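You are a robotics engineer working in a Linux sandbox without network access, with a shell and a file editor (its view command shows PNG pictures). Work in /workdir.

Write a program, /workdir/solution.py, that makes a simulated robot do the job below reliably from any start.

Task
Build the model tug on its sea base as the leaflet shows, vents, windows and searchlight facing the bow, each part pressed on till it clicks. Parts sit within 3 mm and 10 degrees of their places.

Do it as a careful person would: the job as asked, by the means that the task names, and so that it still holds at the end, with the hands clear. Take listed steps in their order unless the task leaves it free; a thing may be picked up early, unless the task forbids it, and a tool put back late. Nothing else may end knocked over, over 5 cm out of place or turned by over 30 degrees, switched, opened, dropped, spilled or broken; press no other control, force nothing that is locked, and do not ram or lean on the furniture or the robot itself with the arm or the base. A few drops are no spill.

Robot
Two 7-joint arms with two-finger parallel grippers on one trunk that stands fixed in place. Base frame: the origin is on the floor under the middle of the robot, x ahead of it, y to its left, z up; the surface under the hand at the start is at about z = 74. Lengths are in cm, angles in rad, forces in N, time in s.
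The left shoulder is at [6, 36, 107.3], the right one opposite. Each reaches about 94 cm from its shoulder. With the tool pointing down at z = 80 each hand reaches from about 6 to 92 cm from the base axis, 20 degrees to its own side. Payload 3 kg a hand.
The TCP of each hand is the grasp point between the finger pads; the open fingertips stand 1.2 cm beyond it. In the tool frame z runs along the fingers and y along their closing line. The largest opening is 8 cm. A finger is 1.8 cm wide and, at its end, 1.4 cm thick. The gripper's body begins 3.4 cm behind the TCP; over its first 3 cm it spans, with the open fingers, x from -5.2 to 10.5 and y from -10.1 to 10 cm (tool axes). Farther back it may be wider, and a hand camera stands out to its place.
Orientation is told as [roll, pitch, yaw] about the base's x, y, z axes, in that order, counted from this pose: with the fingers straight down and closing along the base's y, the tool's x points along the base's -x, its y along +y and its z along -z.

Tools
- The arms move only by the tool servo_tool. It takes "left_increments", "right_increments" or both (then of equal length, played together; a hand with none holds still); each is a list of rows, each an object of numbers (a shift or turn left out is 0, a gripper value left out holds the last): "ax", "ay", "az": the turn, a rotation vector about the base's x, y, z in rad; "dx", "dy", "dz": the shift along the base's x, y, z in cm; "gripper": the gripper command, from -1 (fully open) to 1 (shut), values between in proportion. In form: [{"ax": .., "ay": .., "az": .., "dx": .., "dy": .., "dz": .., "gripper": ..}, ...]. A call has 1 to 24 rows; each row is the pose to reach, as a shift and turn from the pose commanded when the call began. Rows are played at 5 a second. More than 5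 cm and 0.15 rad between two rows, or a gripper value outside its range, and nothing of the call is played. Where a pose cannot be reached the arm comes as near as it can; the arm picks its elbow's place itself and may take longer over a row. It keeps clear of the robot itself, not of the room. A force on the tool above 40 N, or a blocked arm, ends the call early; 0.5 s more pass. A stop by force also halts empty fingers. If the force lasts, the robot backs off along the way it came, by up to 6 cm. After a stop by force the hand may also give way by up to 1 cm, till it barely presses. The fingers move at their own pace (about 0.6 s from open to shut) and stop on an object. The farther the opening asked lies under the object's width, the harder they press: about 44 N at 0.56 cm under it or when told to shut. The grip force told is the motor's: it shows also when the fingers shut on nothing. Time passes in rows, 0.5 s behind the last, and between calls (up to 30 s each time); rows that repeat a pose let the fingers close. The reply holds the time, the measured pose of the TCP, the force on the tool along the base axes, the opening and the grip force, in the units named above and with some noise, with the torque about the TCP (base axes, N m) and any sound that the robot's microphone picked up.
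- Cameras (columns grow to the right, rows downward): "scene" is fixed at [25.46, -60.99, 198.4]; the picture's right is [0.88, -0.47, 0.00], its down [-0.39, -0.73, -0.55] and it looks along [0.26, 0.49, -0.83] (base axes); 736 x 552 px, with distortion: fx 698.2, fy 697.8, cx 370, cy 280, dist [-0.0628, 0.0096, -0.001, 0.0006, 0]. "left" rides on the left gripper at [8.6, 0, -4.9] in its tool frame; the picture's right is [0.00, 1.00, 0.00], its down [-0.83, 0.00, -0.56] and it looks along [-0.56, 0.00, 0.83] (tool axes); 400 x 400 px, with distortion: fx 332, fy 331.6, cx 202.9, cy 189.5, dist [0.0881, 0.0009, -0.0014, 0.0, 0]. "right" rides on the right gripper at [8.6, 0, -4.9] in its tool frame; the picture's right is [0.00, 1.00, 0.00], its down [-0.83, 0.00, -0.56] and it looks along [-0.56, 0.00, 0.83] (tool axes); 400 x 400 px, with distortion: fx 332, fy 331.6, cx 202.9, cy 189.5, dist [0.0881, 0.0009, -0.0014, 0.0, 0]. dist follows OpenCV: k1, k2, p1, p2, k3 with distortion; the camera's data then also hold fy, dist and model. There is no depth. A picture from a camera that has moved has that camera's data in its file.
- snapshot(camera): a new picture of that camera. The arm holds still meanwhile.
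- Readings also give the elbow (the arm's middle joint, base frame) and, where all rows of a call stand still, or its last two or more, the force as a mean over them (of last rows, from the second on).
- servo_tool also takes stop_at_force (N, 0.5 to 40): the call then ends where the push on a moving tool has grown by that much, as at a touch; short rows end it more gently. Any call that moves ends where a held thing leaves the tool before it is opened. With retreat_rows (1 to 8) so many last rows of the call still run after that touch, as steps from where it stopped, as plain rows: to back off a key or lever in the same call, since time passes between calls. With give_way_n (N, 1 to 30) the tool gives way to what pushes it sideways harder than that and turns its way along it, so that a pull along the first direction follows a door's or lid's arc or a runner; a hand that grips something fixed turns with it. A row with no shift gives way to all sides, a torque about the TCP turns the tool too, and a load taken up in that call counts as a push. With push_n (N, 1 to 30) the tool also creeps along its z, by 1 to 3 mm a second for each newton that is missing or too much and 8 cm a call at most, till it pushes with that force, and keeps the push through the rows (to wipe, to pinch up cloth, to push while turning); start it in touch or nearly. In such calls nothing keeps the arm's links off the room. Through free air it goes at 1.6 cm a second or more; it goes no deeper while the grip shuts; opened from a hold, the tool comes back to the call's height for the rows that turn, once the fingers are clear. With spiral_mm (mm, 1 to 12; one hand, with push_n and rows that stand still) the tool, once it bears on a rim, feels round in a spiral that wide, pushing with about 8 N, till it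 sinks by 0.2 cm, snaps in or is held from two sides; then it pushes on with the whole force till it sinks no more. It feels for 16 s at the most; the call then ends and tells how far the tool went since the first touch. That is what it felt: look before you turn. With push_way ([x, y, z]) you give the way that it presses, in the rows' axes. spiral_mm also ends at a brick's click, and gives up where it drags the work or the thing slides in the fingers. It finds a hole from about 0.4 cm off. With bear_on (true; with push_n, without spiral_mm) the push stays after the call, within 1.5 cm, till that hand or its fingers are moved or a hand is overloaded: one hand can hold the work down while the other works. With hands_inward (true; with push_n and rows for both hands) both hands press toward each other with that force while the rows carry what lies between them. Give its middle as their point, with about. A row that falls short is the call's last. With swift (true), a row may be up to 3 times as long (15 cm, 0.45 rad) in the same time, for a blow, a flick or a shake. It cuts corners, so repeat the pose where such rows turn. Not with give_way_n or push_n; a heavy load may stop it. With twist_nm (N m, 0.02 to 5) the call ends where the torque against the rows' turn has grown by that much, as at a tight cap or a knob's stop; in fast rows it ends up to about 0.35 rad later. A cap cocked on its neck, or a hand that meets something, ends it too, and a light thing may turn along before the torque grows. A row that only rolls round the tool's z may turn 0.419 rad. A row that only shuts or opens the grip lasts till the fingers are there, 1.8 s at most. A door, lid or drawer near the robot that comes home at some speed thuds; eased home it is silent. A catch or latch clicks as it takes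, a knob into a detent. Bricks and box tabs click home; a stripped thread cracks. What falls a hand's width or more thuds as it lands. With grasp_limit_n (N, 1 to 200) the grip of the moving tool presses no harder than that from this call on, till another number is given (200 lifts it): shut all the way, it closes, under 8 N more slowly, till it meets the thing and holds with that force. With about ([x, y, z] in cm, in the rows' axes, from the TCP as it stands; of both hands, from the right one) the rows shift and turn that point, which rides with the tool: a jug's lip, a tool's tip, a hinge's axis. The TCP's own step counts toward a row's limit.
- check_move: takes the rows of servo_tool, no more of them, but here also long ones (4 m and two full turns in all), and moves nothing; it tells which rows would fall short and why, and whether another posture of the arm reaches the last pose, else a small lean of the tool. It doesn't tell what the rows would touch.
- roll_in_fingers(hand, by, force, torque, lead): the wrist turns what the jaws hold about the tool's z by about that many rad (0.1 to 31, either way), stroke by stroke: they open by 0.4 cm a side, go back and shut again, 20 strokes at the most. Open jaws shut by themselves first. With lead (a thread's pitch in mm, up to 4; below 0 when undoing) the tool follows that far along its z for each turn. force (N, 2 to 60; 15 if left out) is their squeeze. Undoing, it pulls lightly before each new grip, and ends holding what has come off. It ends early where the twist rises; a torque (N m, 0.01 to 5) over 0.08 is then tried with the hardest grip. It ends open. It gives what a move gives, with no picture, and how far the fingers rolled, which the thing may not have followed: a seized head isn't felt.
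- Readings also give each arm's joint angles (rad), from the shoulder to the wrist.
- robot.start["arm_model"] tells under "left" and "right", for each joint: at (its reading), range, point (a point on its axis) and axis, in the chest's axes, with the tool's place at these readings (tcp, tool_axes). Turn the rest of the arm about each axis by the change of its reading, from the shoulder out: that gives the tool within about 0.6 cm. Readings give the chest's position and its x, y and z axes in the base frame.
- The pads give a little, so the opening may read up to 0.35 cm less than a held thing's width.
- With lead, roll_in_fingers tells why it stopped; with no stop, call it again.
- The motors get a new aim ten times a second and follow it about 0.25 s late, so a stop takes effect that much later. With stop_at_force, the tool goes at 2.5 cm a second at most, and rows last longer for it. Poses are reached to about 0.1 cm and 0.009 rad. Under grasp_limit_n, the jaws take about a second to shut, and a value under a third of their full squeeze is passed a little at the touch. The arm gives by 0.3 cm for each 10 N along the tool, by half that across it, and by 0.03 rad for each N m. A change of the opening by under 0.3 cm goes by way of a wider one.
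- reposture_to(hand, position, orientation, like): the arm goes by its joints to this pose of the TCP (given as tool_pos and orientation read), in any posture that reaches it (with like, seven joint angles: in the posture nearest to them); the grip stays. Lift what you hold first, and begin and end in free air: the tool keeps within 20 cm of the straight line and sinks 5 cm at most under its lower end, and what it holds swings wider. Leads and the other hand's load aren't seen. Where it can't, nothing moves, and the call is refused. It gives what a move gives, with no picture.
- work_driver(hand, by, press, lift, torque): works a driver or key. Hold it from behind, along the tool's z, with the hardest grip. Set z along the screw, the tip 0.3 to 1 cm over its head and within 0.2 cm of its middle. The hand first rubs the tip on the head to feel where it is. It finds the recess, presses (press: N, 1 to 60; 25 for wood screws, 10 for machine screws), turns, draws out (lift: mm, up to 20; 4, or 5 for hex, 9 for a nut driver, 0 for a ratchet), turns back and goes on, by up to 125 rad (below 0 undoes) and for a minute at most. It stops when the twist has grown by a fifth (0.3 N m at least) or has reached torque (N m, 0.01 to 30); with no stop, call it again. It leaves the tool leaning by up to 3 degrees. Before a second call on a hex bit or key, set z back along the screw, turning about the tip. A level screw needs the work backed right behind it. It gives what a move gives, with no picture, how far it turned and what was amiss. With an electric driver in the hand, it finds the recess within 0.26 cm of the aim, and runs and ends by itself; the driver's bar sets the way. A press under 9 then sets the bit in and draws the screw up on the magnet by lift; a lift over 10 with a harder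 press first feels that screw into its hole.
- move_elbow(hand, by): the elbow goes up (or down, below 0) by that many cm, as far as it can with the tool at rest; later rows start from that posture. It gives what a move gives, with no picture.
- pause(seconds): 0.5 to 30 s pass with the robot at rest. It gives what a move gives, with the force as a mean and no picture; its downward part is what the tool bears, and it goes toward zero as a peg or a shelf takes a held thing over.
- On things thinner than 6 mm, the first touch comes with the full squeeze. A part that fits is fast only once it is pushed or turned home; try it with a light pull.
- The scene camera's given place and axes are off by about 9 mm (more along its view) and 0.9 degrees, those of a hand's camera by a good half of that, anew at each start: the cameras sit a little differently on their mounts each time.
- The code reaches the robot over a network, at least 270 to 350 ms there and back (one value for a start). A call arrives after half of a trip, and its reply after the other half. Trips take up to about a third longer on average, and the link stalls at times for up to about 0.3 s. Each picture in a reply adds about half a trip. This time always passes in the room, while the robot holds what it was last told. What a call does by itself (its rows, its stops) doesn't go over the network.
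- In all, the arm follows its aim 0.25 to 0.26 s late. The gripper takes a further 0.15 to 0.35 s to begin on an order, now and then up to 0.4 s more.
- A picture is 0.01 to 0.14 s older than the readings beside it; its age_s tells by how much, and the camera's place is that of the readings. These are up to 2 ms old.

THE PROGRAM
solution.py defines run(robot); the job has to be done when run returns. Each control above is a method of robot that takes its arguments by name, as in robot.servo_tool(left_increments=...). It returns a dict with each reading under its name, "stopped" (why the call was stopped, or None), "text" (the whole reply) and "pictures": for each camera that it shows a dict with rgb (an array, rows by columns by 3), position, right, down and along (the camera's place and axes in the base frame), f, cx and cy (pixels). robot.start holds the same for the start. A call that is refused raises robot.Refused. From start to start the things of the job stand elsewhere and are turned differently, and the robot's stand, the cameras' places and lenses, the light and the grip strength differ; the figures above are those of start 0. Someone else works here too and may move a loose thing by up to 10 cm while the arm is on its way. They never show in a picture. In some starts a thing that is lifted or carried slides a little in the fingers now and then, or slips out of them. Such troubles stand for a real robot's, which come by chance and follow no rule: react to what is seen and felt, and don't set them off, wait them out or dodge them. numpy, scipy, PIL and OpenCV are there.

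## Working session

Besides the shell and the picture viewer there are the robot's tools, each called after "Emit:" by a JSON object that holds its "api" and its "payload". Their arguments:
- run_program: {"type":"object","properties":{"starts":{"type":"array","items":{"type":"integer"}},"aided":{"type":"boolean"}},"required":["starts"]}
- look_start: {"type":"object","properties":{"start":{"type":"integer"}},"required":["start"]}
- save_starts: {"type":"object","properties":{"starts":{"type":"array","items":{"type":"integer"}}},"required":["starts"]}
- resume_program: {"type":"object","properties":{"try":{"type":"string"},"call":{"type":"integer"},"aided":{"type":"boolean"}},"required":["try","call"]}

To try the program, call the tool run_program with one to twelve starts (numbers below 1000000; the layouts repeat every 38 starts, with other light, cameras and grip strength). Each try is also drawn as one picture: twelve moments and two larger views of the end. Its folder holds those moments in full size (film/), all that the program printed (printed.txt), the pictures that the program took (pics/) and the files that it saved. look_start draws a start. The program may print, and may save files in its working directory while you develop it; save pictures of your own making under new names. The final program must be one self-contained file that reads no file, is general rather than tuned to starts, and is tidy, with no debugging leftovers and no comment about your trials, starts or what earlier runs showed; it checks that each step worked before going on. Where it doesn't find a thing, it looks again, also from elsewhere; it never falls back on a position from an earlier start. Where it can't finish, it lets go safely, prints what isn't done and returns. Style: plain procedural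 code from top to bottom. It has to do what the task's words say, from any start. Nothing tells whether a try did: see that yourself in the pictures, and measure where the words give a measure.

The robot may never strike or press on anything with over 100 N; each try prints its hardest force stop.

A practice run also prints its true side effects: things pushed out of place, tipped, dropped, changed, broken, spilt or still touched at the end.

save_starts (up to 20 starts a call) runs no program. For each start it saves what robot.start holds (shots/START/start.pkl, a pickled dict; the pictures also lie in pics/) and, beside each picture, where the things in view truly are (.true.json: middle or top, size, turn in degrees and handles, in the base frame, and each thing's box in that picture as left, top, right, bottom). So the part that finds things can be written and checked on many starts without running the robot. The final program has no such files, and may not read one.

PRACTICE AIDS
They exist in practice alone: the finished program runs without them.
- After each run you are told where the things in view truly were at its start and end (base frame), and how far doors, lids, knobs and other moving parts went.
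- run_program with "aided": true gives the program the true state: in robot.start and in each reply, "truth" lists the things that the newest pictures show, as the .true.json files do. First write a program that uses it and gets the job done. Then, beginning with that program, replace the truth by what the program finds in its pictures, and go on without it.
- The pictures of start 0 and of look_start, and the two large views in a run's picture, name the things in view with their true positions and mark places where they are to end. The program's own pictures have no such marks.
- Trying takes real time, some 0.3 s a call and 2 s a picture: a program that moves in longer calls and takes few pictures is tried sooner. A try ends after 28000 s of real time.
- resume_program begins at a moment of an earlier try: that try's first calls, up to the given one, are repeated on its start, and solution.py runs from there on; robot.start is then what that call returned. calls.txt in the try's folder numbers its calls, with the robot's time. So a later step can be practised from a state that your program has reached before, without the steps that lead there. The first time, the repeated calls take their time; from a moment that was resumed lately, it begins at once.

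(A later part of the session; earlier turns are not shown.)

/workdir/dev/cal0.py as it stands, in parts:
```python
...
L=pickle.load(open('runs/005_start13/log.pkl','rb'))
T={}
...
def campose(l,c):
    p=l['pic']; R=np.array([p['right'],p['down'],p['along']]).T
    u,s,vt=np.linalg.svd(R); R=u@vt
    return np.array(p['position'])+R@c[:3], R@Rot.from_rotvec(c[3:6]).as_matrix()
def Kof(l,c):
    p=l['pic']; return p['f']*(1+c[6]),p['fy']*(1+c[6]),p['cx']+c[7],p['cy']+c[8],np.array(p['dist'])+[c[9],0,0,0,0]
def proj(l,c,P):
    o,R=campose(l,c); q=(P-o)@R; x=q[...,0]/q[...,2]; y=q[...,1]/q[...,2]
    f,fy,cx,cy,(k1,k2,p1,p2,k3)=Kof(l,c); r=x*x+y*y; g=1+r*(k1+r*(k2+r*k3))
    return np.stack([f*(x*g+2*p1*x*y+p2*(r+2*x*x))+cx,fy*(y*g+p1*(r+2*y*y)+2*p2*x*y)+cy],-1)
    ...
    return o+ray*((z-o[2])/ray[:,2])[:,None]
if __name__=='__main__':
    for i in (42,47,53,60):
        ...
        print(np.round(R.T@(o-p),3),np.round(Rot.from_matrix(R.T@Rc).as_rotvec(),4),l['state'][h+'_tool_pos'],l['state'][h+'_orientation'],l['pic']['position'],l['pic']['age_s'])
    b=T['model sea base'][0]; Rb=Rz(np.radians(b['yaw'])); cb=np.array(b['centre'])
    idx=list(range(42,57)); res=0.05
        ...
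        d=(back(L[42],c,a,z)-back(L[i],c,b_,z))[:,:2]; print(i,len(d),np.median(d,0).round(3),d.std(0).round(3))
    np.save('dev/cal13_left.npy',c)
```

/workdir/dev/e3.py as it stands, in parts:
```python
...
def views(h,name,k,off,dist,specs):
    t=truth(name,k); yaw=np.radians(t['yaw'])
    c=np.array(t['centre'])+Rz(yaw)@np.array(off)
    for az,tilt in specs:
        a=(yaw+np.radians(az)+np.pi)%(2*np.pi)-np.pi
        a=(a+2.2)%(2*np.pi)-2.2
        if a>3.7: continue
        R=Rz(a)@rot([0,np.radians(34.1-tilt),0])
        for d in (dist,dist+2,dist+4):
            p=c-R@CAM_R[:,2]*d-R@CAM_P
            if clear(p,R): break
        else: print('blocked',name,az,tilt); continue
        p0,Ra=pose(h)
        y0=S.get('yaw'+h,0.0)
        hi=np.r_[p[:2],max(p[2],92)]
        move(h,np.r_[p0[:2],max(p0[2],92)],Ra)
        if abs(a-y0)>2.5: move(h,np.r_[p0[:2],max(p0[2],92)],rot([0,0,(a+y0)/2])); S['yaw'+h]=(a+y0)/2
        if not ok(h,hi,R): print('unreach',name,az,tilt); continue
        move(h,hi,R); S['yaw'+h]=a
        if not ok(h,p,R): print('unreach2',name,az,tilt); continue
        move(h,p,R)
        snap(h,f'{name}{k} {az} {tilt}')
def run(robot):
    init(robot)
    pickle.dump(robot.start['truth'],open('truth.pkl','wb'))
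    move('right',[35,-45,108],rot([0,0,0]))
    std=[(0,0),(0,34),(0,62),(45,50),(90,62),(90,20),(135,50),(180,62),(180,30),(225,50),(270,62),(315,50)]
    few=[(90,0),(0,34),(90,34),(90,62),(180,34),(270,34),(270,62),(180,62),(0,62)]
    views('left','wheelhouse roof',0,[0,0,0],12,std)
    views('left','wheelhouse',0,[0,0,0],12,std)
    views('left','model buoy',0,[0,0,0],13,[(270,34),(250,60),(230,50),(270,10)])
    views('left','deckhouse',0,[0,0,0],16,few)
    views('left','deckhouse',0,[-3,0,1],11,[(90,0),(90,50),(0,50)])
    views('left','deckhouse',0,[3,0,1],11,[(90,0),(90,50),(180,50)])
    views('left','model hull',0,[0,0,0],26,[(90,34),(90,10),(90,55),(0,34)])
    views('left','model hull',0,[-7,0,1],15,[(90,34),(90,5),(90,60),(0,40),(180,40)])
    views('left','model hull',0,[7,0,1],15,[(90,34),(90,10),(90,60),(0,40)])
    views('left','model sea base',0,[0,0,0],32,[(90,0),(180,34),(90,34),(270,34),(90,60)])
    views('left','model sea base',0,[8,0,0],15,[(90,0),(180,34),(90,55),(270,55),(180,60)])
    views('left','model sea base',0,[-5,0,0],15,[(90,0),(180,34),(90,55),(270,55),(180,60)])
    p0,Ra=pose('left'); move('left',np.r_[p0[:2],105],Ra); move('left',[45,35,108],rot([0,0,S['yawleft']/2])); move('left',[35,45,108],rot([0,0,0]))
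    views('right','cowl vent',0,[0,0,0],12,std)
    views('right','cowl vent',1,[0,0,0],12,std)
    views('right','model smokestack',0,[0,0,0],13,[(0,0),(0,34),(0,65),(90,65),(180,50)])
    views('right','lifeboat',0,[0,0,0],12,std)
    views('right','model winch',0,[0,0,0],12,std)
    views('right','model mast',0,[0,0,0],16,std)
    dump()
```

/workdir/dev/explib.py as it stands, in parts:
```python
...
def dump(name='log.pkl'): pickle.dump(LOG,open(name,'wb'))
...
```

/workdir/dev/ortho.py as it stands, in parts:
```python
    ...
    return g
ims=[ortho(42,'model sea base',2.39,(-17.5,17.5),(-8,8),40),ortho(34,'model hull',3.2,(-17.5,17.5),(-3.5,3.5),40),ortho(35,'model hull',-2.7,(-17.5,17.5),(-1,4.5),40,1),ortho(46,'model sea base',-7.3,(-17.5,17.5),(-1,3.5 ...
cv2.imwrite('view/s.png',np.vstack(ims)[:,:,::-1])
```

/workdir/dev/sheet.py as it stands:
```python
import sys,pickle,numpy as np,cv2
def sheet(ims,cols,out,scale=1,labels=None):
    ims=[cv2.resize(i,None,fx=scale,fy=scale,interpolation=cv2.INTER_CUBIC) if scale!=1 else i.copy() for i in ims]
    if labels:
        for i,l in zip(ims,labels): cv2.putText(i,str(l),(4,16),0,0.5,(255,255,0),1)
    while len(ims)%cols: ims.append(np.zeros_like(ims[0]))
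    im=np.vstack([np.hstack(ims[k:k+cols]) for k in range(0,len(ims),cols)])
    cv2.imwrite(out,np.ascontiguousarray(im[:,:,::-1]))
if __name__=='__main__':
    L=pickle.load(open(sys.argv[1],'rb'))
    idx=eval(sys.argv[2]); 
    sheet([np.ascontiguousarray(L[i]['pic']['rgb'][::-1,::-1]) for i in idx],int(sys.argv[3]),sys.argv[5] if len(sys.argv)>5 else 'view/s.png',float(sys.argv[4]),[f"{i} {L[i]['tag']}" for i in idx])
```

View /workdir/view/s.png

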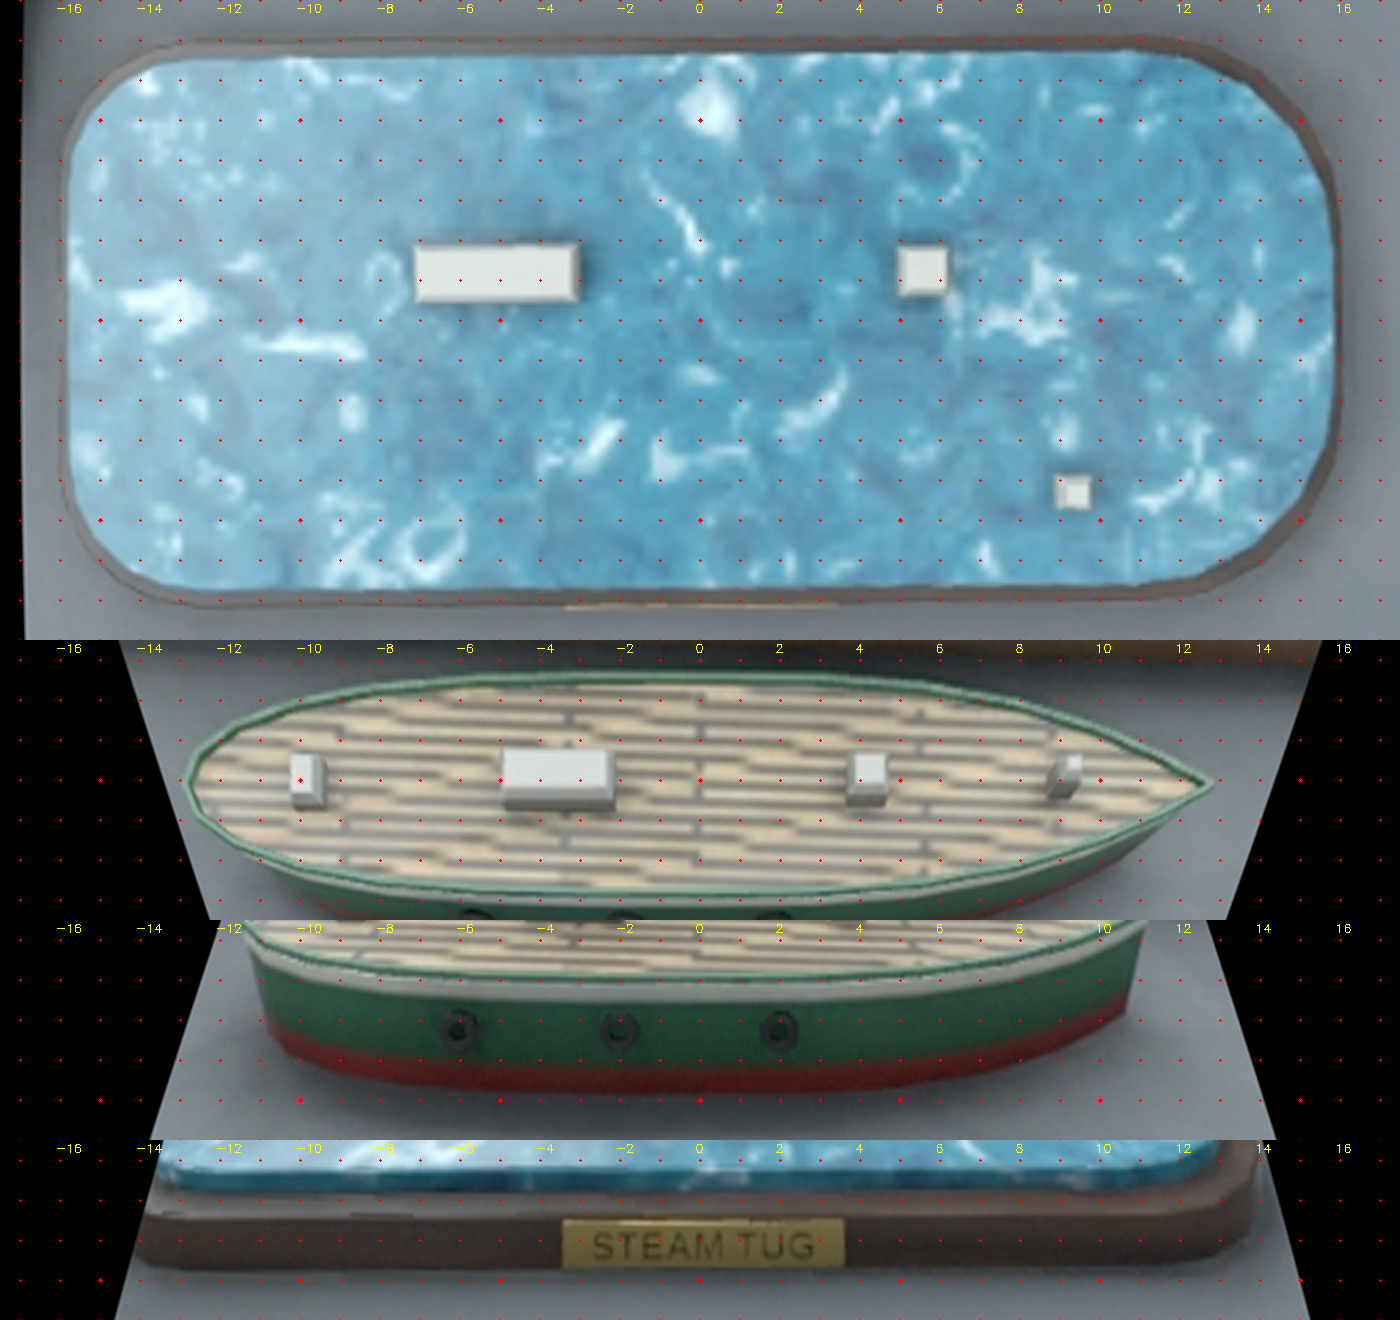

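```bash
cd /workdir; mkdir -p src; cat > src/a_head.py <<'E'
"""Builds the model steam tug on its sea base, in the leaflet's order."""
import cv2
import numpy as np
from scipy.optimize import least_squares
from scipy.spatial import ConvexHull
from scipy.spatial.transform import Rotation

# Lengths are in cm, angles in rad, forces in N. A pose is a 4 x 4 matrix.
TABLE_Z = 74.0
UP = np.array([0.0, 0.0, 1.0])
TOOL_DOWN = np.diag([-1.0, 1.0, -1.0])


# ---------------------------------------------------------------- poses

def pose_of(position=(0, 0, 0), rotation=np.eye(3)):
    pose = np.eye(4)
    pose[:3, :3], pose[:3, 3] = rotation, position
    return pose


def turn(vector):
    return cv2.Rodrigues(np.asarray(vector, float))[0]


def turn_vector(rotation):
    return Rotation.from_matrix(rotation[:3, :3]).as_rotvec()


def upright(x, y, z, yaw):
    return pose_of((x, y, z), turn(UP * yaw))


def yaw_of(pose):
    return np.arctan2(pose[1, 0], pose[0, 0])


def tilt_of(pose):
    return np.arccos(np.clip(pose[2, 2], -1, 1))


def wrap(angle):
    return (angle + np.pi) % (2 * np.pi) - np.pi


def inverse(pose):
    return pose_of(-pose[:3, :3].T @ pose[:3, 3], pose[:3, :3].T)


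def carry(pose, points):
    return np.asarray(points) @ pose[:3, :3].T + pose[:3, 3]


def shifted(pose, shift):
    return pose_of(pose[:3, 3] + shift, pose[:3, :3])


def unit(vectors):
    return vectors / (np.linalg.norm(vectors, axis=-1, keepdims=True) + 1e-12)


# ---------------------------------------------------------------- shapes

def block(x0, x1, y0, y1, z0, z1):
    return np.array([(x, y, z) for x in (x0, x1) for y in (y0, y1) for z in (z0, z1)], float)


def lathe(profile, axis=2, centre=(0, 0, 0), sides=20):
    """A round body from (place along the axis, radius) pairs."""
    angles = (np.arange(sides) + 0.5) * 2 * np.pi / sides
    rings = [np.c_[r * np.cos(angles), r * np.sin(angles), np.full(sides, h)] for h, r in profile]
    return np.roll(np.vstack(rings), axis + 1, axis=1) + centre


def loft(outline, levels):
    """A body from half an outline and (height, length scale, width scale) levels."""
    ring = np.vstack([outline, np.array(outline) * (1, -1)])
    return np.vstack([np.c_[ring * (sx, sy), np.full(len(ring), z)] for z, sx, sy in levels])


def peg(x, y, z, length, width, height, bevel=0.13, slope=0.25):
    body = block(-length / 2, length / 2, -width / 2, width / 2, 0, height - slope)
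    top = block(bevel - length / 2, length / 2 - bevel, bevel - width / 2, width / 2 - bevel, height, height)
    return np.vstack([body, top[::2]]) + (x, y, z)


def make_model(solids):
    """Faces and edges of a thing made of convex solids, each given as (corner points, colour)."""
    planes, first, colours, edges, corners = [], [], [], [], []
    for points, colour in solids:
        hull = ConvexHull(points)
        alike = np.abs(hull.equations[:, None] - hull.equations[None]).max(2) < 1e-4
        kept, face = np.unique(alike.argmax(1), return_inverse=True)
        face = face + len(planes)
        for i, neighbours in enumerate(hull.neighbors):
            for k, j in enumerate(neighbours):
                if face[i] < face[j]:
                    edges.append([*(np.delete(hull.simplices[i], k) + len(corners)), face[i], face[j]])
        first.append(len(planes))
        planes.extend(hull.equations[kept])
        colours.extend([colour] * len(kept))
        corners.extend(points)
    corners = np.array(corners)
    low, high = corners.min(0), corners.max(0)
    return dict(planes=np.array(planes), first=np.array(first), last=np.r_[first[1:], len(planes)],
                colours=np.array(colours, float), edges=np.array(edges), corners=corners,
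                bounds=np.array([[p.min(0), p.max(0)] for p, _ in solids]),
                middle=(low + high) / 2, radius=np.linalg.norm(high - low) / 2, low=low, high=high)


def cast(model, pose, origin, rays):
    """How far each ray runs till it meets the model, and the face that it meets (-1: none)."""
    start, way = carry(inverse(pose), origin), rays @ pose[:3, :3]
    way = np.where(np.abs(way) < 1e-9, 1e-9, way)
    depth, face = np.full(len(rays), np.inf), np.full(len(rays), -1)
    offset = model["middle"] - start
    near = np.flatnonzero(offset @ offset - (way @ offset) ** 2 < model["radius"] ** 2)
    if len(near) == 0:
        return depth, face
    crossings = (model["bounds"] - start)[None] / way[near, None, None]
    in_box = crossings.min(2).max(2) <= crossings.max(2).min(2)
    for k in np.flatnonzero(in_box.any(0)):
        chosen = near[in_box[:, k]]
        planes = model["planes"][model["first"][k]:model["last"][k]]
        slope = way[chosen] @ planes[:, :3].T
        slope[np.abs(slope) < 1e-9] = 1e-9
        reach = -(planes[:, :3] @ start + planes[:, 3]) / slope
        entries = np.where(slope < 0, reach, -np.inf)
        enter, leave = entries.max(1), np.where(slope > 0, reach, np.inf).min(1)
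        hit = (enter < leave) & (enter > 0) & (enter < depth[chosen])
        depth[chosen[hit]] = enter[hit]
        face[chosen[hit]] = entries.argmax(1)[hit] + model["first"][k]
    return depth, face
E
cat > dev/pmodels.py <<'E'
import numpy as np
exec(open('/workdir/src/a_head.py').read())
PEG=(1.75,1.7,1.5); WHITE=(2.5,2.35,2.0); BRASS=(1.9,1.5,0.6); BLACK=(0.45,0.45,0.45)
def m_base(p):
    o=[(-p['lx'],p['a0']),(p['x1'],p['y1']),(p['x2'],p['y2']),(p['x3'],p['ly']),(p['x4'],p['ly']),(p['x5'],p['y5']),(p['x6'],p['y6']),(p['x7'],p['y7']),(p['lx2'],p['a1'])]
    return [(loft(o,[(0,p['sx'],p['sy']),(p['h0'],p['sx'],p['sy'])]),(0.85,0.65,0.55)),
            (loft(o,[(p['h0'],1,1),(p['h'],1,1)]),(0.9,1.5,1.7)),
            (block(-p['nx'],p['nx'],-p['ny'],-7,p['nz0'],p['nz1']),BRASS),
            (peg(p['p1x'],p['py'],p['h'],p['p1l'],p['p1w'],p['ph'],p['bv'],p['sl']),PEG),(peg(p['p2x'],p['py'],p['h'],p['p2l'],p['p1w'],p['ph'],p['bv'],p['sl']),PEG),(peg(p['p3x'],p['p3y'],p['h'],p['p3l'],p['p3l'],p['p3h'],p['bv'],p['sl']),PEG)]
P_base=dict(lx=15.85,lx2=15.85,ly=6.65,a0=3.6,x1=-15.45,y1=5.1,x2=-14.3,y2=6.25,x3=-12.8,x4=11,x5=12.9,y5=6.2,x6=14.5,y6=4.9,x7=15.5,y7=3.3,a1=1.3,sx=1.04,sy=1.09,h0=1.6,h=2.39,nx=3.5,ny=7.32,nz0=0.25,nz1=1.5,
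  p1x=-5,py=1.2,p1l=4,p1w=1.3,ph=0.9,p2x=5.5,p2l=1.3,p3x=9.2,p3y=-4.3,p3l=0.85,p3h=0.7,bv=0.13,sl=0.25)
def m_hull(p):
    xs=[p['xa'],-12.5,-11.7,-10,-8,-5,0,3,5.5,8,10.5,p['xb']]
    o=[(x,p.get(f'w{i}',0.0)) for i,x in enumerate(xs)]
    def lv(z): return (z,1+(p['sx']-1)*(1-z/3),1+(p['sy']-1)*(1-z/3))
    return [(loft(o,[lv(0),lv(p['z1'])]),(0.9,0.3,0.25)),(loft(o,[lv(p['z1']),lv(p['z2'])]),(0.5,0.95,0.55)),(loft(o,[lv(p['z2']),lv(p['z3'])]),(2,1.9,1.7)),
            (loft(o,[lv(p['z3']),lv(p['h'])]),(0.7,1.15,0.75)),(loft(o,[(p['z3'],p['dx'],p['dy']),(p['h']+0.01,p['dx'],p['dy'])]),(1.7,1.35,1.0)),
            (peg(p['p1x'],0,p['h'],p['p1l'],p['p1w'],p['p1h'],p['bv'],p['sl']),PEG),(peg(p['p2x'],0,p['h'],p['p2l'],p['p2w'],p['p2h'],p['bv'],p['sl']),PEG),
            (peg(p['p3x'],0,p['h'],p['p3l'],p['p2w'],p['p2h'],p['bv'],p['sl']),PEG),(peg(p['p4x'],0,p['h'],p['p4l'],p['p4l'],p['p4h'],p['bv'],p['sl']),PEG)]
P_hull=dict(xa=-12.9,xb=12.9,w1=0.8,w2=1.4,w3=2.05,w4=2.5,w5=2.72,w6=2.78,w7=2.75,w8=2.5,w9=1.9,w10=1.05,sx=0.94,sy=0.9,z1=0.7,z2=2.55,z3=2.95,h=3.05,dx=0.98,dy=0.92,
  p1x=-9.7,p1l=0.85,p1w=1.3,p1h=0.5,p2x=-3.5,p2l=2.8,p2w=1.1,p2h=0.8,p3x=4.2,p3l=1.0,p4x=9.1,p4l=0.6,p4h=0.9,bv=0.13,sl=0.25)
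def m_deck(p):
    h=p['h']; w=p['w']
    s=[(block(-p['l'],p['l'],-w,w,0,h),WHITE),(block(p['d0'],p['d1'],-w-0.02,w+0.02,p['dz0'],p['dz1']),(1.3,0.75,0.5))]
    s+=[(lathe([(-w-0.02,p['pr']),(w+0.02,p['pr'])],1,(p['px']+i*p['pd'],0,p['pz']),10),BLACK) for i in range(4)]
    s+=[(peg(p['p1x'],0,h,p['p1l'],p['p1w'],p['p1h'],p['bv'],p['sl']),PEG),(peg(p['p2x'],p['p2y'],h,p['p2l'],p['p2l'],p['p2h'],p['bv'],p['sl']),PEG),(peg(p['p2x'],-p['p2y'],h,p['p2l'],p['p2l'],p['p2h'],p['bv'],p['sl']),PEG),
        (peg(p['p3x'],0,h,p['p3l'],p['p3l'],p['p3h'],p['bv'],p['sl']),PEG),(peg(p['p4x'],0,h,p['p4l'],p['p4w'],p['p4h'],p['bv'],p['sl']),PEG)]
    return s
P_deck=dict(l=6.9,w=1.78,h=2.2,d0=4.1,d1=5.3,dz0=0.1,dz1=1.9,pr=0.3,px=-5.2,pd=2.2,pz=1.25,p1x=-5.1,p1l=1.3,p1w=0.42,p1h=0.5,p2x=-2.2,p2y=1.02,p2l=0.42,p2h=0.7,p3x=1,p3l=0.9,p3h=0.9,p4x=4.7,p4l=1.5,p4w=0.9,p4h=0.6,bv=0.12,sl=0.25)
def m_house(p):
    l,w,h=p['l'],p['w'],p['h']; G=(1.9,2.2,2.2)
    s=[(block(-l,l,-w,w,0,h),(1.5,0.9,0.6)),(block(p['s0'],p['s1'],-w-0.02,w+0.02,p['z0'],p['z1']),G)]
    s+=[(block(0,l+0.02,k*p['fd']-p['fw'],k*p['fd']+p['fw'],p['z0'],p['z1']),G) for k in(-1,0,1)]
    return s+[(peg(p['px'],0,h,p['pl'],p['pw'],p['ph'],p['bv'],p['sl']),PEG)]
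P_house=dict(l=1.6,w=1.68,h=2.6,s0=0.15,s1=1.35,z0=1.3,z1=2.3,fd=1.05,fw=0.4,px=0,pl=1.1,pw=0.75,ph=0.5,bv=0.13,sl=0.25)
def m_roof(p):
    return [(block(-p['l'],p['l'],-p['w'],p['w'],0,p['h']),(1.55,1.6,1.55)),(lathe([(p['h'],0.15),(p['z'],0.15)],2,(p['sx'],0,0),8),BRASS),
            (lathe([(p['x0'],p['r']),(p['x1'],p['r'])],0,(0,0,p['z'])),BRASS),(lathe([(p['x1'],p['r2']),(p['x1']+0.05,p['r2'])],0,(0,0,p['z'])),WHITE)]
P_roof=dict(l=1.95,w=2.0,h=0.9,z=1.8,sx=0.85,x0=0.35,x1=1.35,r=0.48,r2=0.42)
def m_vent(p):
    return [(lathe([(0,p['fr']),(p['fh'],p['fr'])]),WHITE),(lathe([(p['fh'],p['r']),(p['z'],p['r'])]),WHITE),
            (lathe([(p['x0'],p['r0']),(p['x1'],p['r1']),(p['x2'],p['r2']),(p['x3'],p['r3'])],0,(0,0,p['z'])),WHITE),(lathe([(p['x3']-0.1,p['mr']),(p['x3']+0.02,p['mr'])],0,(0,0,p['z'])),(1.6,0.4,0.4))]
P_vent=dict(fr=0.68,fh=0.2,r=0.55,z=3.05,x0=-0.68,r0=0.2,x1=-0.45,r1=0.52,x2=0.0,r2=0.68,x3=0.7,r3=0.75,mr=0.62)
def m_stack(p):
    Y=(2.3,1.75,0.4); r=p['r']
    return [(lathe([(0,p['fr']),(p['fh'],p['fr'])]),Y),(lathe([(p['fh'],r),(p['z3'],r)]),Y),(lathe([(p['z1'],r+0.01),(p['z2'],r+0.01)]),(1.9,0.5,0.4)),(lathe([(p['z3'],p['r2']),(p['h'],p['r2'])]),BLACK)]
P_stack=dict(fr=1.2,fh=0.25,r=1.05,z1=3.6,z2=4.1,z3=4.6,h=5.8,r2=1.07)
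def m_boat(p):
    o=[(-p['l'],0),(-1.2,p['w2']),(-0.6,p['w1']),(0,p['w0']),(0.6,p['w1']),(1.2,p['w2']),(p['l'],0)]
    return [(loft(o,[(0,p['sx'],p['sy']),(p['h'],1,1)]),(2.3,1.25,0.5))]+[(block(k*p['bx']-p['bw'],k*p['bx']+p['bw'],-p['by'],p['by'],p['h'],p['bh']),WHITE) for k in(-1,1)]
P_boat=dict(l=1.7,w2=0.45,w1=0.72,w0=0.78,sx=0.85,sy=0.85,h=1.25,bx=0.6,bw=0.08,by=0.73,bh=1.3)
def m_winch(p):
    return [(block(-p['l'],p['l'],-p['w'],p['w'],0,p['h']),BLACK)]+[(block(-p['cl'],p['cl'],k*p['c0'],k*p['c1'],p['h'],p['ch']),BLACK) for k in(-1,1)]+[(lathe([(-p['c0'],p['r']),(p['c0'],p['r'])],1,(0,0,p['z'])),(2.0,1.65,0.95))]
P_winch=dict(l=1.0,w=1.3,h=0.75,cl=0.8,c0=1.05,c1=1.3,ch=2.1,r=0.55,z=1.45)
def m_mast(p):
    W=(1.55,1.0,0.6)
    return [(block(-p['l'],p['l'],-p['l'],p['l'],0,p['h']),W),(lathe([(p['h'],p['r0']),(p['z1'],p['r1'])],sides=12),W),(lathe([(p['z1'],p['r2']),(p['top'],p['r2'])],sides=12),BRASS),(lathe([(-p['y'],p['r3']),(p['y'],p['r3'])],1,(0,0,p['z']),8),W)]
P_mast=dict(l=0.73,h=1.6,r0=0.36,r1=0.22,z1=9.2,r2=0.27,top=9.7,y=1.7,r3=0.14,z=7.3)
def m_buoy(p):
    Rd=(1.6,0.45,0.4)
    return [(lathe([(0,p['r']),(p['h'],p['r'])]),Rd),(lathe([(p['h'],p['r0']),(p['z1'],p['r1'])]),Rd),(lathe([(p['z1'],p['r2']),(p['top'],p['r2'])],sides=12),WHITE)]
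P_buoy=dict(r=1.13,h=1.2,r0=0.85,r1=0.33,z1=3.2,r2=0.4,top=3.8)
PM={'model sea base':(m_base,P_base),'model hull':(m_hull,P_hull),'deckhouse':(m_deck,P_deck),'wheelhouse':(m_house,P_house),'wheelhouse roof':(m_roof,P_roof),'cowl vent':(m_vent,P_vent),
 'model smokestack':(m_stack,P_stack),'lifeboat':(m_boat,P_boat),'model winch':(m_winch,P_winch),'model mast':(m_mast,P_mast),'model buoy':(m_buoy,P_buoy)}
E
cat > dev/fitm.py <<'E'
import sys,json,os
from cal0 import L,T,campose,proj,Kof
from pmodels import *
from sheet import sheet
CAL={'left':np.load('dev/cal13_left.npy'),'right':np.load('dev/cal13_right.npy') if os.path.exists('dev/cal13_right.npy') else np.zeros(10)}
def rays_of(l,c,uv):
    o,R=campose(l,c); f,fy,cx,cy,d=Kof(l,c)
    q=cv2.undistortPoints(uv.reshape(-1,1,2).astype(float),np.array([[f,0,cx],[0,fy,cy],[0,0,1]]),d).reshape(-1,2)
    return unit(np.c_[q,np.ones(len(q))]@R.T)
def shade(m,pose,o,rays):
    d,f=cast(m,pose,o,rays); nz=m['planes'][f,:3]@pose[2,:3]
    return np.where(f[:,None]>=0,m['colours'][f]*(0.6+0.4*nz[:,None]),1.0)
def samples(m,pose,l,c,sp=3):
    o,R=campose(l,c); e=m['edges']; ol=carry(inverse(pose),o)
    front=m['planes'][:,:3]@ol+m['planes'][:,3]>0
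    f1,f2=front[e[:,2]],front[e[:,3]]
    sharp=(m['planes'][e[:,2],:3]*m['planes'][e[:,3],:3]).sum(1)<0.8
    e=e[(f1!=f2)|(f1&f2&sharp)]
    a,b=proj(l,c,carry(pose,m['corners'][e[:,0]])),proj(l,c,carry(pose,m['corners'][e[:,1]]))
    ln=np.linalg.norm(b-a,axis=1); cum=np.r_[0,np.cumsum(ln)]; s=np.arange(sp/2,cum[-1],sp); k=np.searchsorted(cum,s)-1; t=(s-cum[k])/ln[k]
    i,j=e[k,0],e[k,1]
    P=carry(pose,m['corners'][i]*(1-t[:,None])+m['corners'][j]*t[:,None]); uv=proj(l,c,P)
    tg=unit(proj(l,c,P+0.01*unit((m['corners'][j]-m['corners'][i])@pose[:3,:3].T))-uv); n=np.c_[-tg[:,1],tg[:,0]]
    dist=np.linalg.norm(P-o,axis=1); d,_=cast(m,pose,o,unit(P-o))
    ok=(d>dist-0.05)&(uv>6).all(1)&(uv<393).all(1)&~((uv[:,1]>290)&(np.abs(uv[:,0]-200)>125))
    i,j,t,uv,n=i[ok],j[ok],t[ok],uv[ok],n[ok]
    dc=shade(m,pose,o,rays_of(l,c,uv+1.0*n))-shade(m,pose,o,rays_of(l,c,uv-1.0*n))
    ok=np.linalg.norm(dc,axis=1)>0.2
    return i[ok],j[ok],t[ok],uv[ok],n[ok],unit(dc[ok])
def match(l,uv,n,dc,rad):
    im=l['pic']['rgb'].astype(np.float32); s=np.arange(-rad-1,rad+1.01,0.5)
    tg=np.c_[n[:,1],-n[:,0]]; prof=0
    for k in(-1,0,1):
        q=(uv[:,None]+s[None,:,None]*n[:,None]+k*tg[:,None]).astype(np.float32)
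        prof=prof+cv2.remap(im,q[...,0],q[...,1],cv2.INTER_CUBIC)/3
    g=((prof[:,2:]-prof[:,:-2])*dc[:,None]).sum(2); s=s[1:-1]
    peak=(g[:,1:-1]>=g[:,2:])&(g[:,1:-1]>g[:,:-2])
    sc=np.where(peak,g[:,1:-1]*np.exp(-0.5*(s[1:-1]/(0.8*rad))**2),0); k=sc.argmax(1)+1; r=np.arange(len(k))
    off=s[k]+0.25*(g[r,k-1]-g[r,k+1])/np.minimum(g[r,k-1]-2*g[r,k]+g[r,k+1],-1e-6)
    return off,np.clip(sc.max(1)/12,0,1)*(sc.max(1)>3)
def fit(items,cal_free=None,shape=True,rads=(8,5,3,2,2)):
    # items: list of (name,k)
    for rad in rads:
        obs=[]
        for name,k in items:
            m=make_model(PM[name][0](PM[name][1])); pose=upright(*POSE[name,k])
            for li,l in enumerate(L):
                if l['tag'].startswith(f'{name}{k} '):
                    i,j,t,uv,n,dc=samples(m,pose,l,CAL[l['cam']])
                    if len(i)==0: continue
                    off,w=match(l,uv,n,dc,rad); obs.append((name,k,li,i,j,t,uv+off[:,None]*n,n,w))
        names=sorted({n for n,_ in items}) if shape else []
        keys=[(n,q) for n in names for q in PM[n][1]]
        x0=np.r_[[PM[n][1][q] for n,q in keys],np.ravel([np.array(POSE[it])[[0,1,3]] for it in items]),CAL[cal_free][:6] if cal_free else []]
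        xp=np.r_[[P0[n][q] for n,q in keys],np.ravel([np.array(POSE0[it])[[0,1,3]] for it in items]),np.zeros(6) if cal_free else []]
        wp=np.r_[[8.0]*len(keys),[20,20,60]*len(items),[1,1,1,20,20,20] if cal_free else []]
        def put(x):
            for (n,q),v in zip(keys,x): PM[n][1][q]=v
            for a,it in enumerate(items):
                v=x[len(keys)+3*a:][:3]; POSE[it]=(v[0],v[1],74.0,v[2])
            if cal_free: CAL[cal_free][:6]=x[-6:]
        def f(x):
            put(x); V={n:np.vstack([s[0] for s in PM[n][0](PM[n][1])]) for n,_ in items}; r=[]
            for name,k,li,i,j,t,tar,n,w in obs:
                P=carry(upright(*POSE[name,k]),V[name][i]*(1-t[:,None])+V[name][j]*t[:,None])
                r.append(((proj(L[li],CAL[L[li]['cam']],P)-tar)*n).sum(1)*w)
            return np.concatenate(r+[(x-xp)*wp])
        s=least_squares(f,x0,loss='soft_l1',f_scale=0.7,x_scale='jac',max_nfev=8); put(s.x)
    print(items,'mad',np.median(np.abs(s.fun)).round(2),[np.round(np.array(POSE[it])-POSE0[it],3) for it in items])
    for n in names: print('  ',n,' '.join(f'{q}={v:.3f}' for q,v in PM[n][1].items()))
    if cal_free: print(CAL[cal_free].round(4))
def overlay(li,name,k,w=100,sc=2):
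    l=L[li]; m=make_model(PM[name][0](PM[name][1])); i,j,t,uv,n,dc=samples(m,upright(*POSE[name,k]),l,CAL[l['cam']],sp=2)
    im=cv2.resize(l['pic']['rgb'][190-w:190+w,203-w:203+w],None,fx=sc,fy=sc,interpolation=cv2.INTER_CUBIC)
    for u in ((uv-[203-w,190-w]+0.5)*sc-0.5).round().astype(int):
        if (u>=0).all() and (u<im.shape[0]).all(): im[u[1],u[0]]=(0,255,0)
    return np.ascontiguousarray(im[::-1,::-1])
POSE={(n,k):(t['centre'][0],t['centre'][1],74.0,np.radians(t['yaw'])) for n in PM for k,t in enumerate(T[n])}; POSE0=dict(POSE)
P0={n:dict(PM[n][1]) for n in PM}
if __name__=='__main__':
    right=[('cowl vent',0),('cowl vent',1),('model smokestack',0),('lifeboat',0),('model winch',0),('model mast',0)]
    fit(right,'right',False,(14,10,6,4))
    fit(right,'right',True,(5,3,2,2))
    np.save('dev/cal13_right.npy',CAL['right'])
    for n in ('model sea base','model hull','deckhouse','wheelhouse','wheelhouse roof','model buoy'): fit([(n,0)])
    import pickle; pickle.dump(({n:PM[n][1] for n in PM},POSE),open('dev/fit.pkl','wb'))
    sheet([overlay(i,n,k,90,2) for i,n,k in [(3,'wheelhouse roof',0),(6,'wheelhouse roof',0),(14,'wheelhouse',0),(17,'model buoy',0),(59,'cowl vent',0),(75,'cowl vent',1),(79,'model smokestack',0),(85,'lifeboat',0),(94,'model winch',0),(105,'model mast',0)]],5,'view/s.png')
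    sheet([overlay(i,n,k,189,1.6) for i,n,k in [(29,'deckhouse',0),(22,'deckhouse',0),(39,'model hull',0),(41,'model hull',0),(43,'model sea base',0),(49,'model sea base',0)]],3,'view/s2.png')
E
time python3 dev/fitm.py
```

```text
bash:  1407 Killed                     python3 dev/fitm.py

real	1m27.758s
user	1m24.278s
sys	0m10.757s
```

```bash
cd /workdir; python3 - <<'E'
s=open('dev/fitm.py').read()
s=s.replace("""    a,b=proj(l,c,carry(pose,m['corners'][e[:,0]])),proj(l,c,carry(pose,m['corners'][e[:,1]]))
    ln=np.linalg.norm(b-a,axis=1);""","""    a,b=unit(m['corners'][e[:,0]]-ol),unit(m['corners'][e[:,1]]-ol)
    ln=332*np.linalg.norm(b-a,axis=1)+1e-9;""")
s=s.replace("ok=(d>dist-0.05)&","ok=(unit(P-o)@R[:,2]>0.7)&(d>dist-0.05)&")
open('dev/fitm.py','w').write(s)
E
export OPENBLAS_NUM_THREADS=1; time python3 -u dev/fitm.py
```

```text
[('cowl vent', 0), ('cowl vent', 1), ('model smokestack', 0), ('lifeboat', 0), ('model winch', 0), ('model mast', 0)] mad 0.63 [array([0.027, 0.069, 0.   , 0.011]), array([-0.028,  0.117,  0.   ,  0.003]), array([-0.057,  0.128,  0.   ,  0.019]), array([-0.001,  0.145,  0.   , -0.004]), array([-0.014,  0.08 ,  0.   ,  0.012]), array([ 0.021,  0.077,  0.   , -0.003])]
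[-0.0619  0.5012  1.0062 -0.0043  0.0112  0.0038  0.      0.      0.
  0.    ]
[('cowl vent', 0), ('cowl vent', 1), ('model smokestack', 0), ('lifeboat', 0), ('model winch', 0), ('model mast', 0)] mad 0.35 [array([ 0.013,  0.066,  0.   , -0.001]), array([-0.012,  0.121,  0.   ,  0.007]), array([-0.041,  0.128,  0.   ,  0.108]), array([-0.005,  0.149,  0.   , -0.003]), array([-0.019,  0.084,  0.   ,  0.013]), array([ 0.02 ,  0.082,  0.   , -0.003])]
   cowl vent fr=0.691 fh=0.183 r=0.561 z=3.086 x0=-0.661 r0=0.191 x1=-0.404 r1=0.551 x2=-0.005 r2=0.711 x3=0.657 r3=0.749 mr=0.631
   lifeboat l=1.734 w2=0.474 w1=0.747 w0=0.802 sx=0.823 sy=0.856 h=1.294 bx=0.605 bw=0.074 by=0.746 bh=1.340
   model mast l=0.732 h=1.728 r0=0.356 r1=0.227 z1=9.191 r2=0.287 top=9.699 y=1.711 r3=0.155 z=7.383
   model smokestack fr=1.241 fh=0.306 r=1.108 z1=3.577 z2=4.087 z3=4.597 h=5.837 r2=1.135
   model winch l=0.990 w=1.280 h=0.739 cl=0.779 c0=1.065 c1=1.289 ch=2.048 r=0.586 z=1.423
[-0.0654  0.4582  0.9011 -0.0091  0.0115  0.0028  0.      0.      0.
  0.    ]
[('model sea base', 0)] mad 0.4 [array([-0.02 , -0.004,  0.   ,  0.006])]
   model sea base lx=15.869 lx2=15.828 ly=6.653 a0=3.704 x1=-15.423 y1=5.146 x2=-14.315 y2=6.188 x3=-12.941 x4=11.078 x5=12.729 y5=6.356 x6=14.629 y6=5.093 x7=15.614 y7=3.264 a1=1.668 sx=1.038 sy=1.086 h0=1.734 h=2.331 nx=3.513 ny=7.299 nz0=0.340 nz1=1.505 p1x=-4.977 py=1.195 p1l=4.011 p1w=1.377 ph=0.957 p2x=5.506 p2l=1.161 p3x=9.198 p3y=-4.294 p3l=0.783 p3h=0.748 bv=0.127 sl=0.269
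[('model hull', 0)] mad 0.38 [array([-0.064, -0.008,  0.   , -0.002])]
   model hull xa=-12.798 xb=12.769 w1=0.756 w2=1.403 w3=2.070 w4=2.456 w5=2.694 w6=2.753 w7=2.653 w8=2.458 w9=2.006 w10=1.160 sx=0.961 sy=0.925 z1=0.741 z2=2.498 z3=2.925 h=3.002 dx=1.000 dy=0.940 p1x=-9.859 p1l=0.837 p1w=1.263 p1h=0.472 p2x=-3.560 p2l=2.846 p2w=1.252 p2h=0.665 p3x=4.135 p3l=1.028 p4x=9.036 p4l=0.621 p4h=0.881 bv=0.164 sl=0.418
[('deckhouse', 0)] mad 0.48 [array([-0.008,  0.05 ,  0.   ,  0.005])]
   deckhouse l=6.829 w=1.758 h=2.134 d0=4.001 d1=4.826 dz0=0.119 dz1=1.855 pr=0.326 px=-5.215 pd=2.204 pz=1.245 p1x=-5.095 p1l=1.183 p1w=0.435 p1h=0.620 p2x=-2.202 p2y=1.048 p2l=0.390 p2h=0.729 p3x=0.992 p3l=0.886 p3h=0.921 p4x=4.683 p4l=1.369 p4w=0.976 p4h=0.627 bv=0.112 sl=0.203
[('wheelhouse', 0)] mad 0.37 [array([-0.066, -0.011,  0.   , -0.001])]
   wheelhouse l=1.563 w=1.668 h=2.577 s0=0.106 s1=1.307 z0=1.285 z1=2.306 fd=1.049 fw=0.405 px=-0.002 pl=1.176 pw=0.766 ph=0.516 bv=0.128 sl=0.202
[('wheelhouse roof', 0)] mad 0.45 [array([-0.034,  0.05 ,  0.   , -0.004])]
   wheelhouse roof l=1.895 w=1.949 h=0.924 z=1.761 sx=0.799 x0=0.308 x1=1.275 r=0.492 r2=0.382
[('model buoy', 0)] mad 0.68 [array([ 0.012,  0.012,  0.   , -0.001])]
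   model buoy r=1.147 h=1.208 r0=0.796 r1=0.274 z1=3.192 r2=0.394 top=3.769
real	1m34.261s
user	1m29.705s
sys	0m1.365s
```

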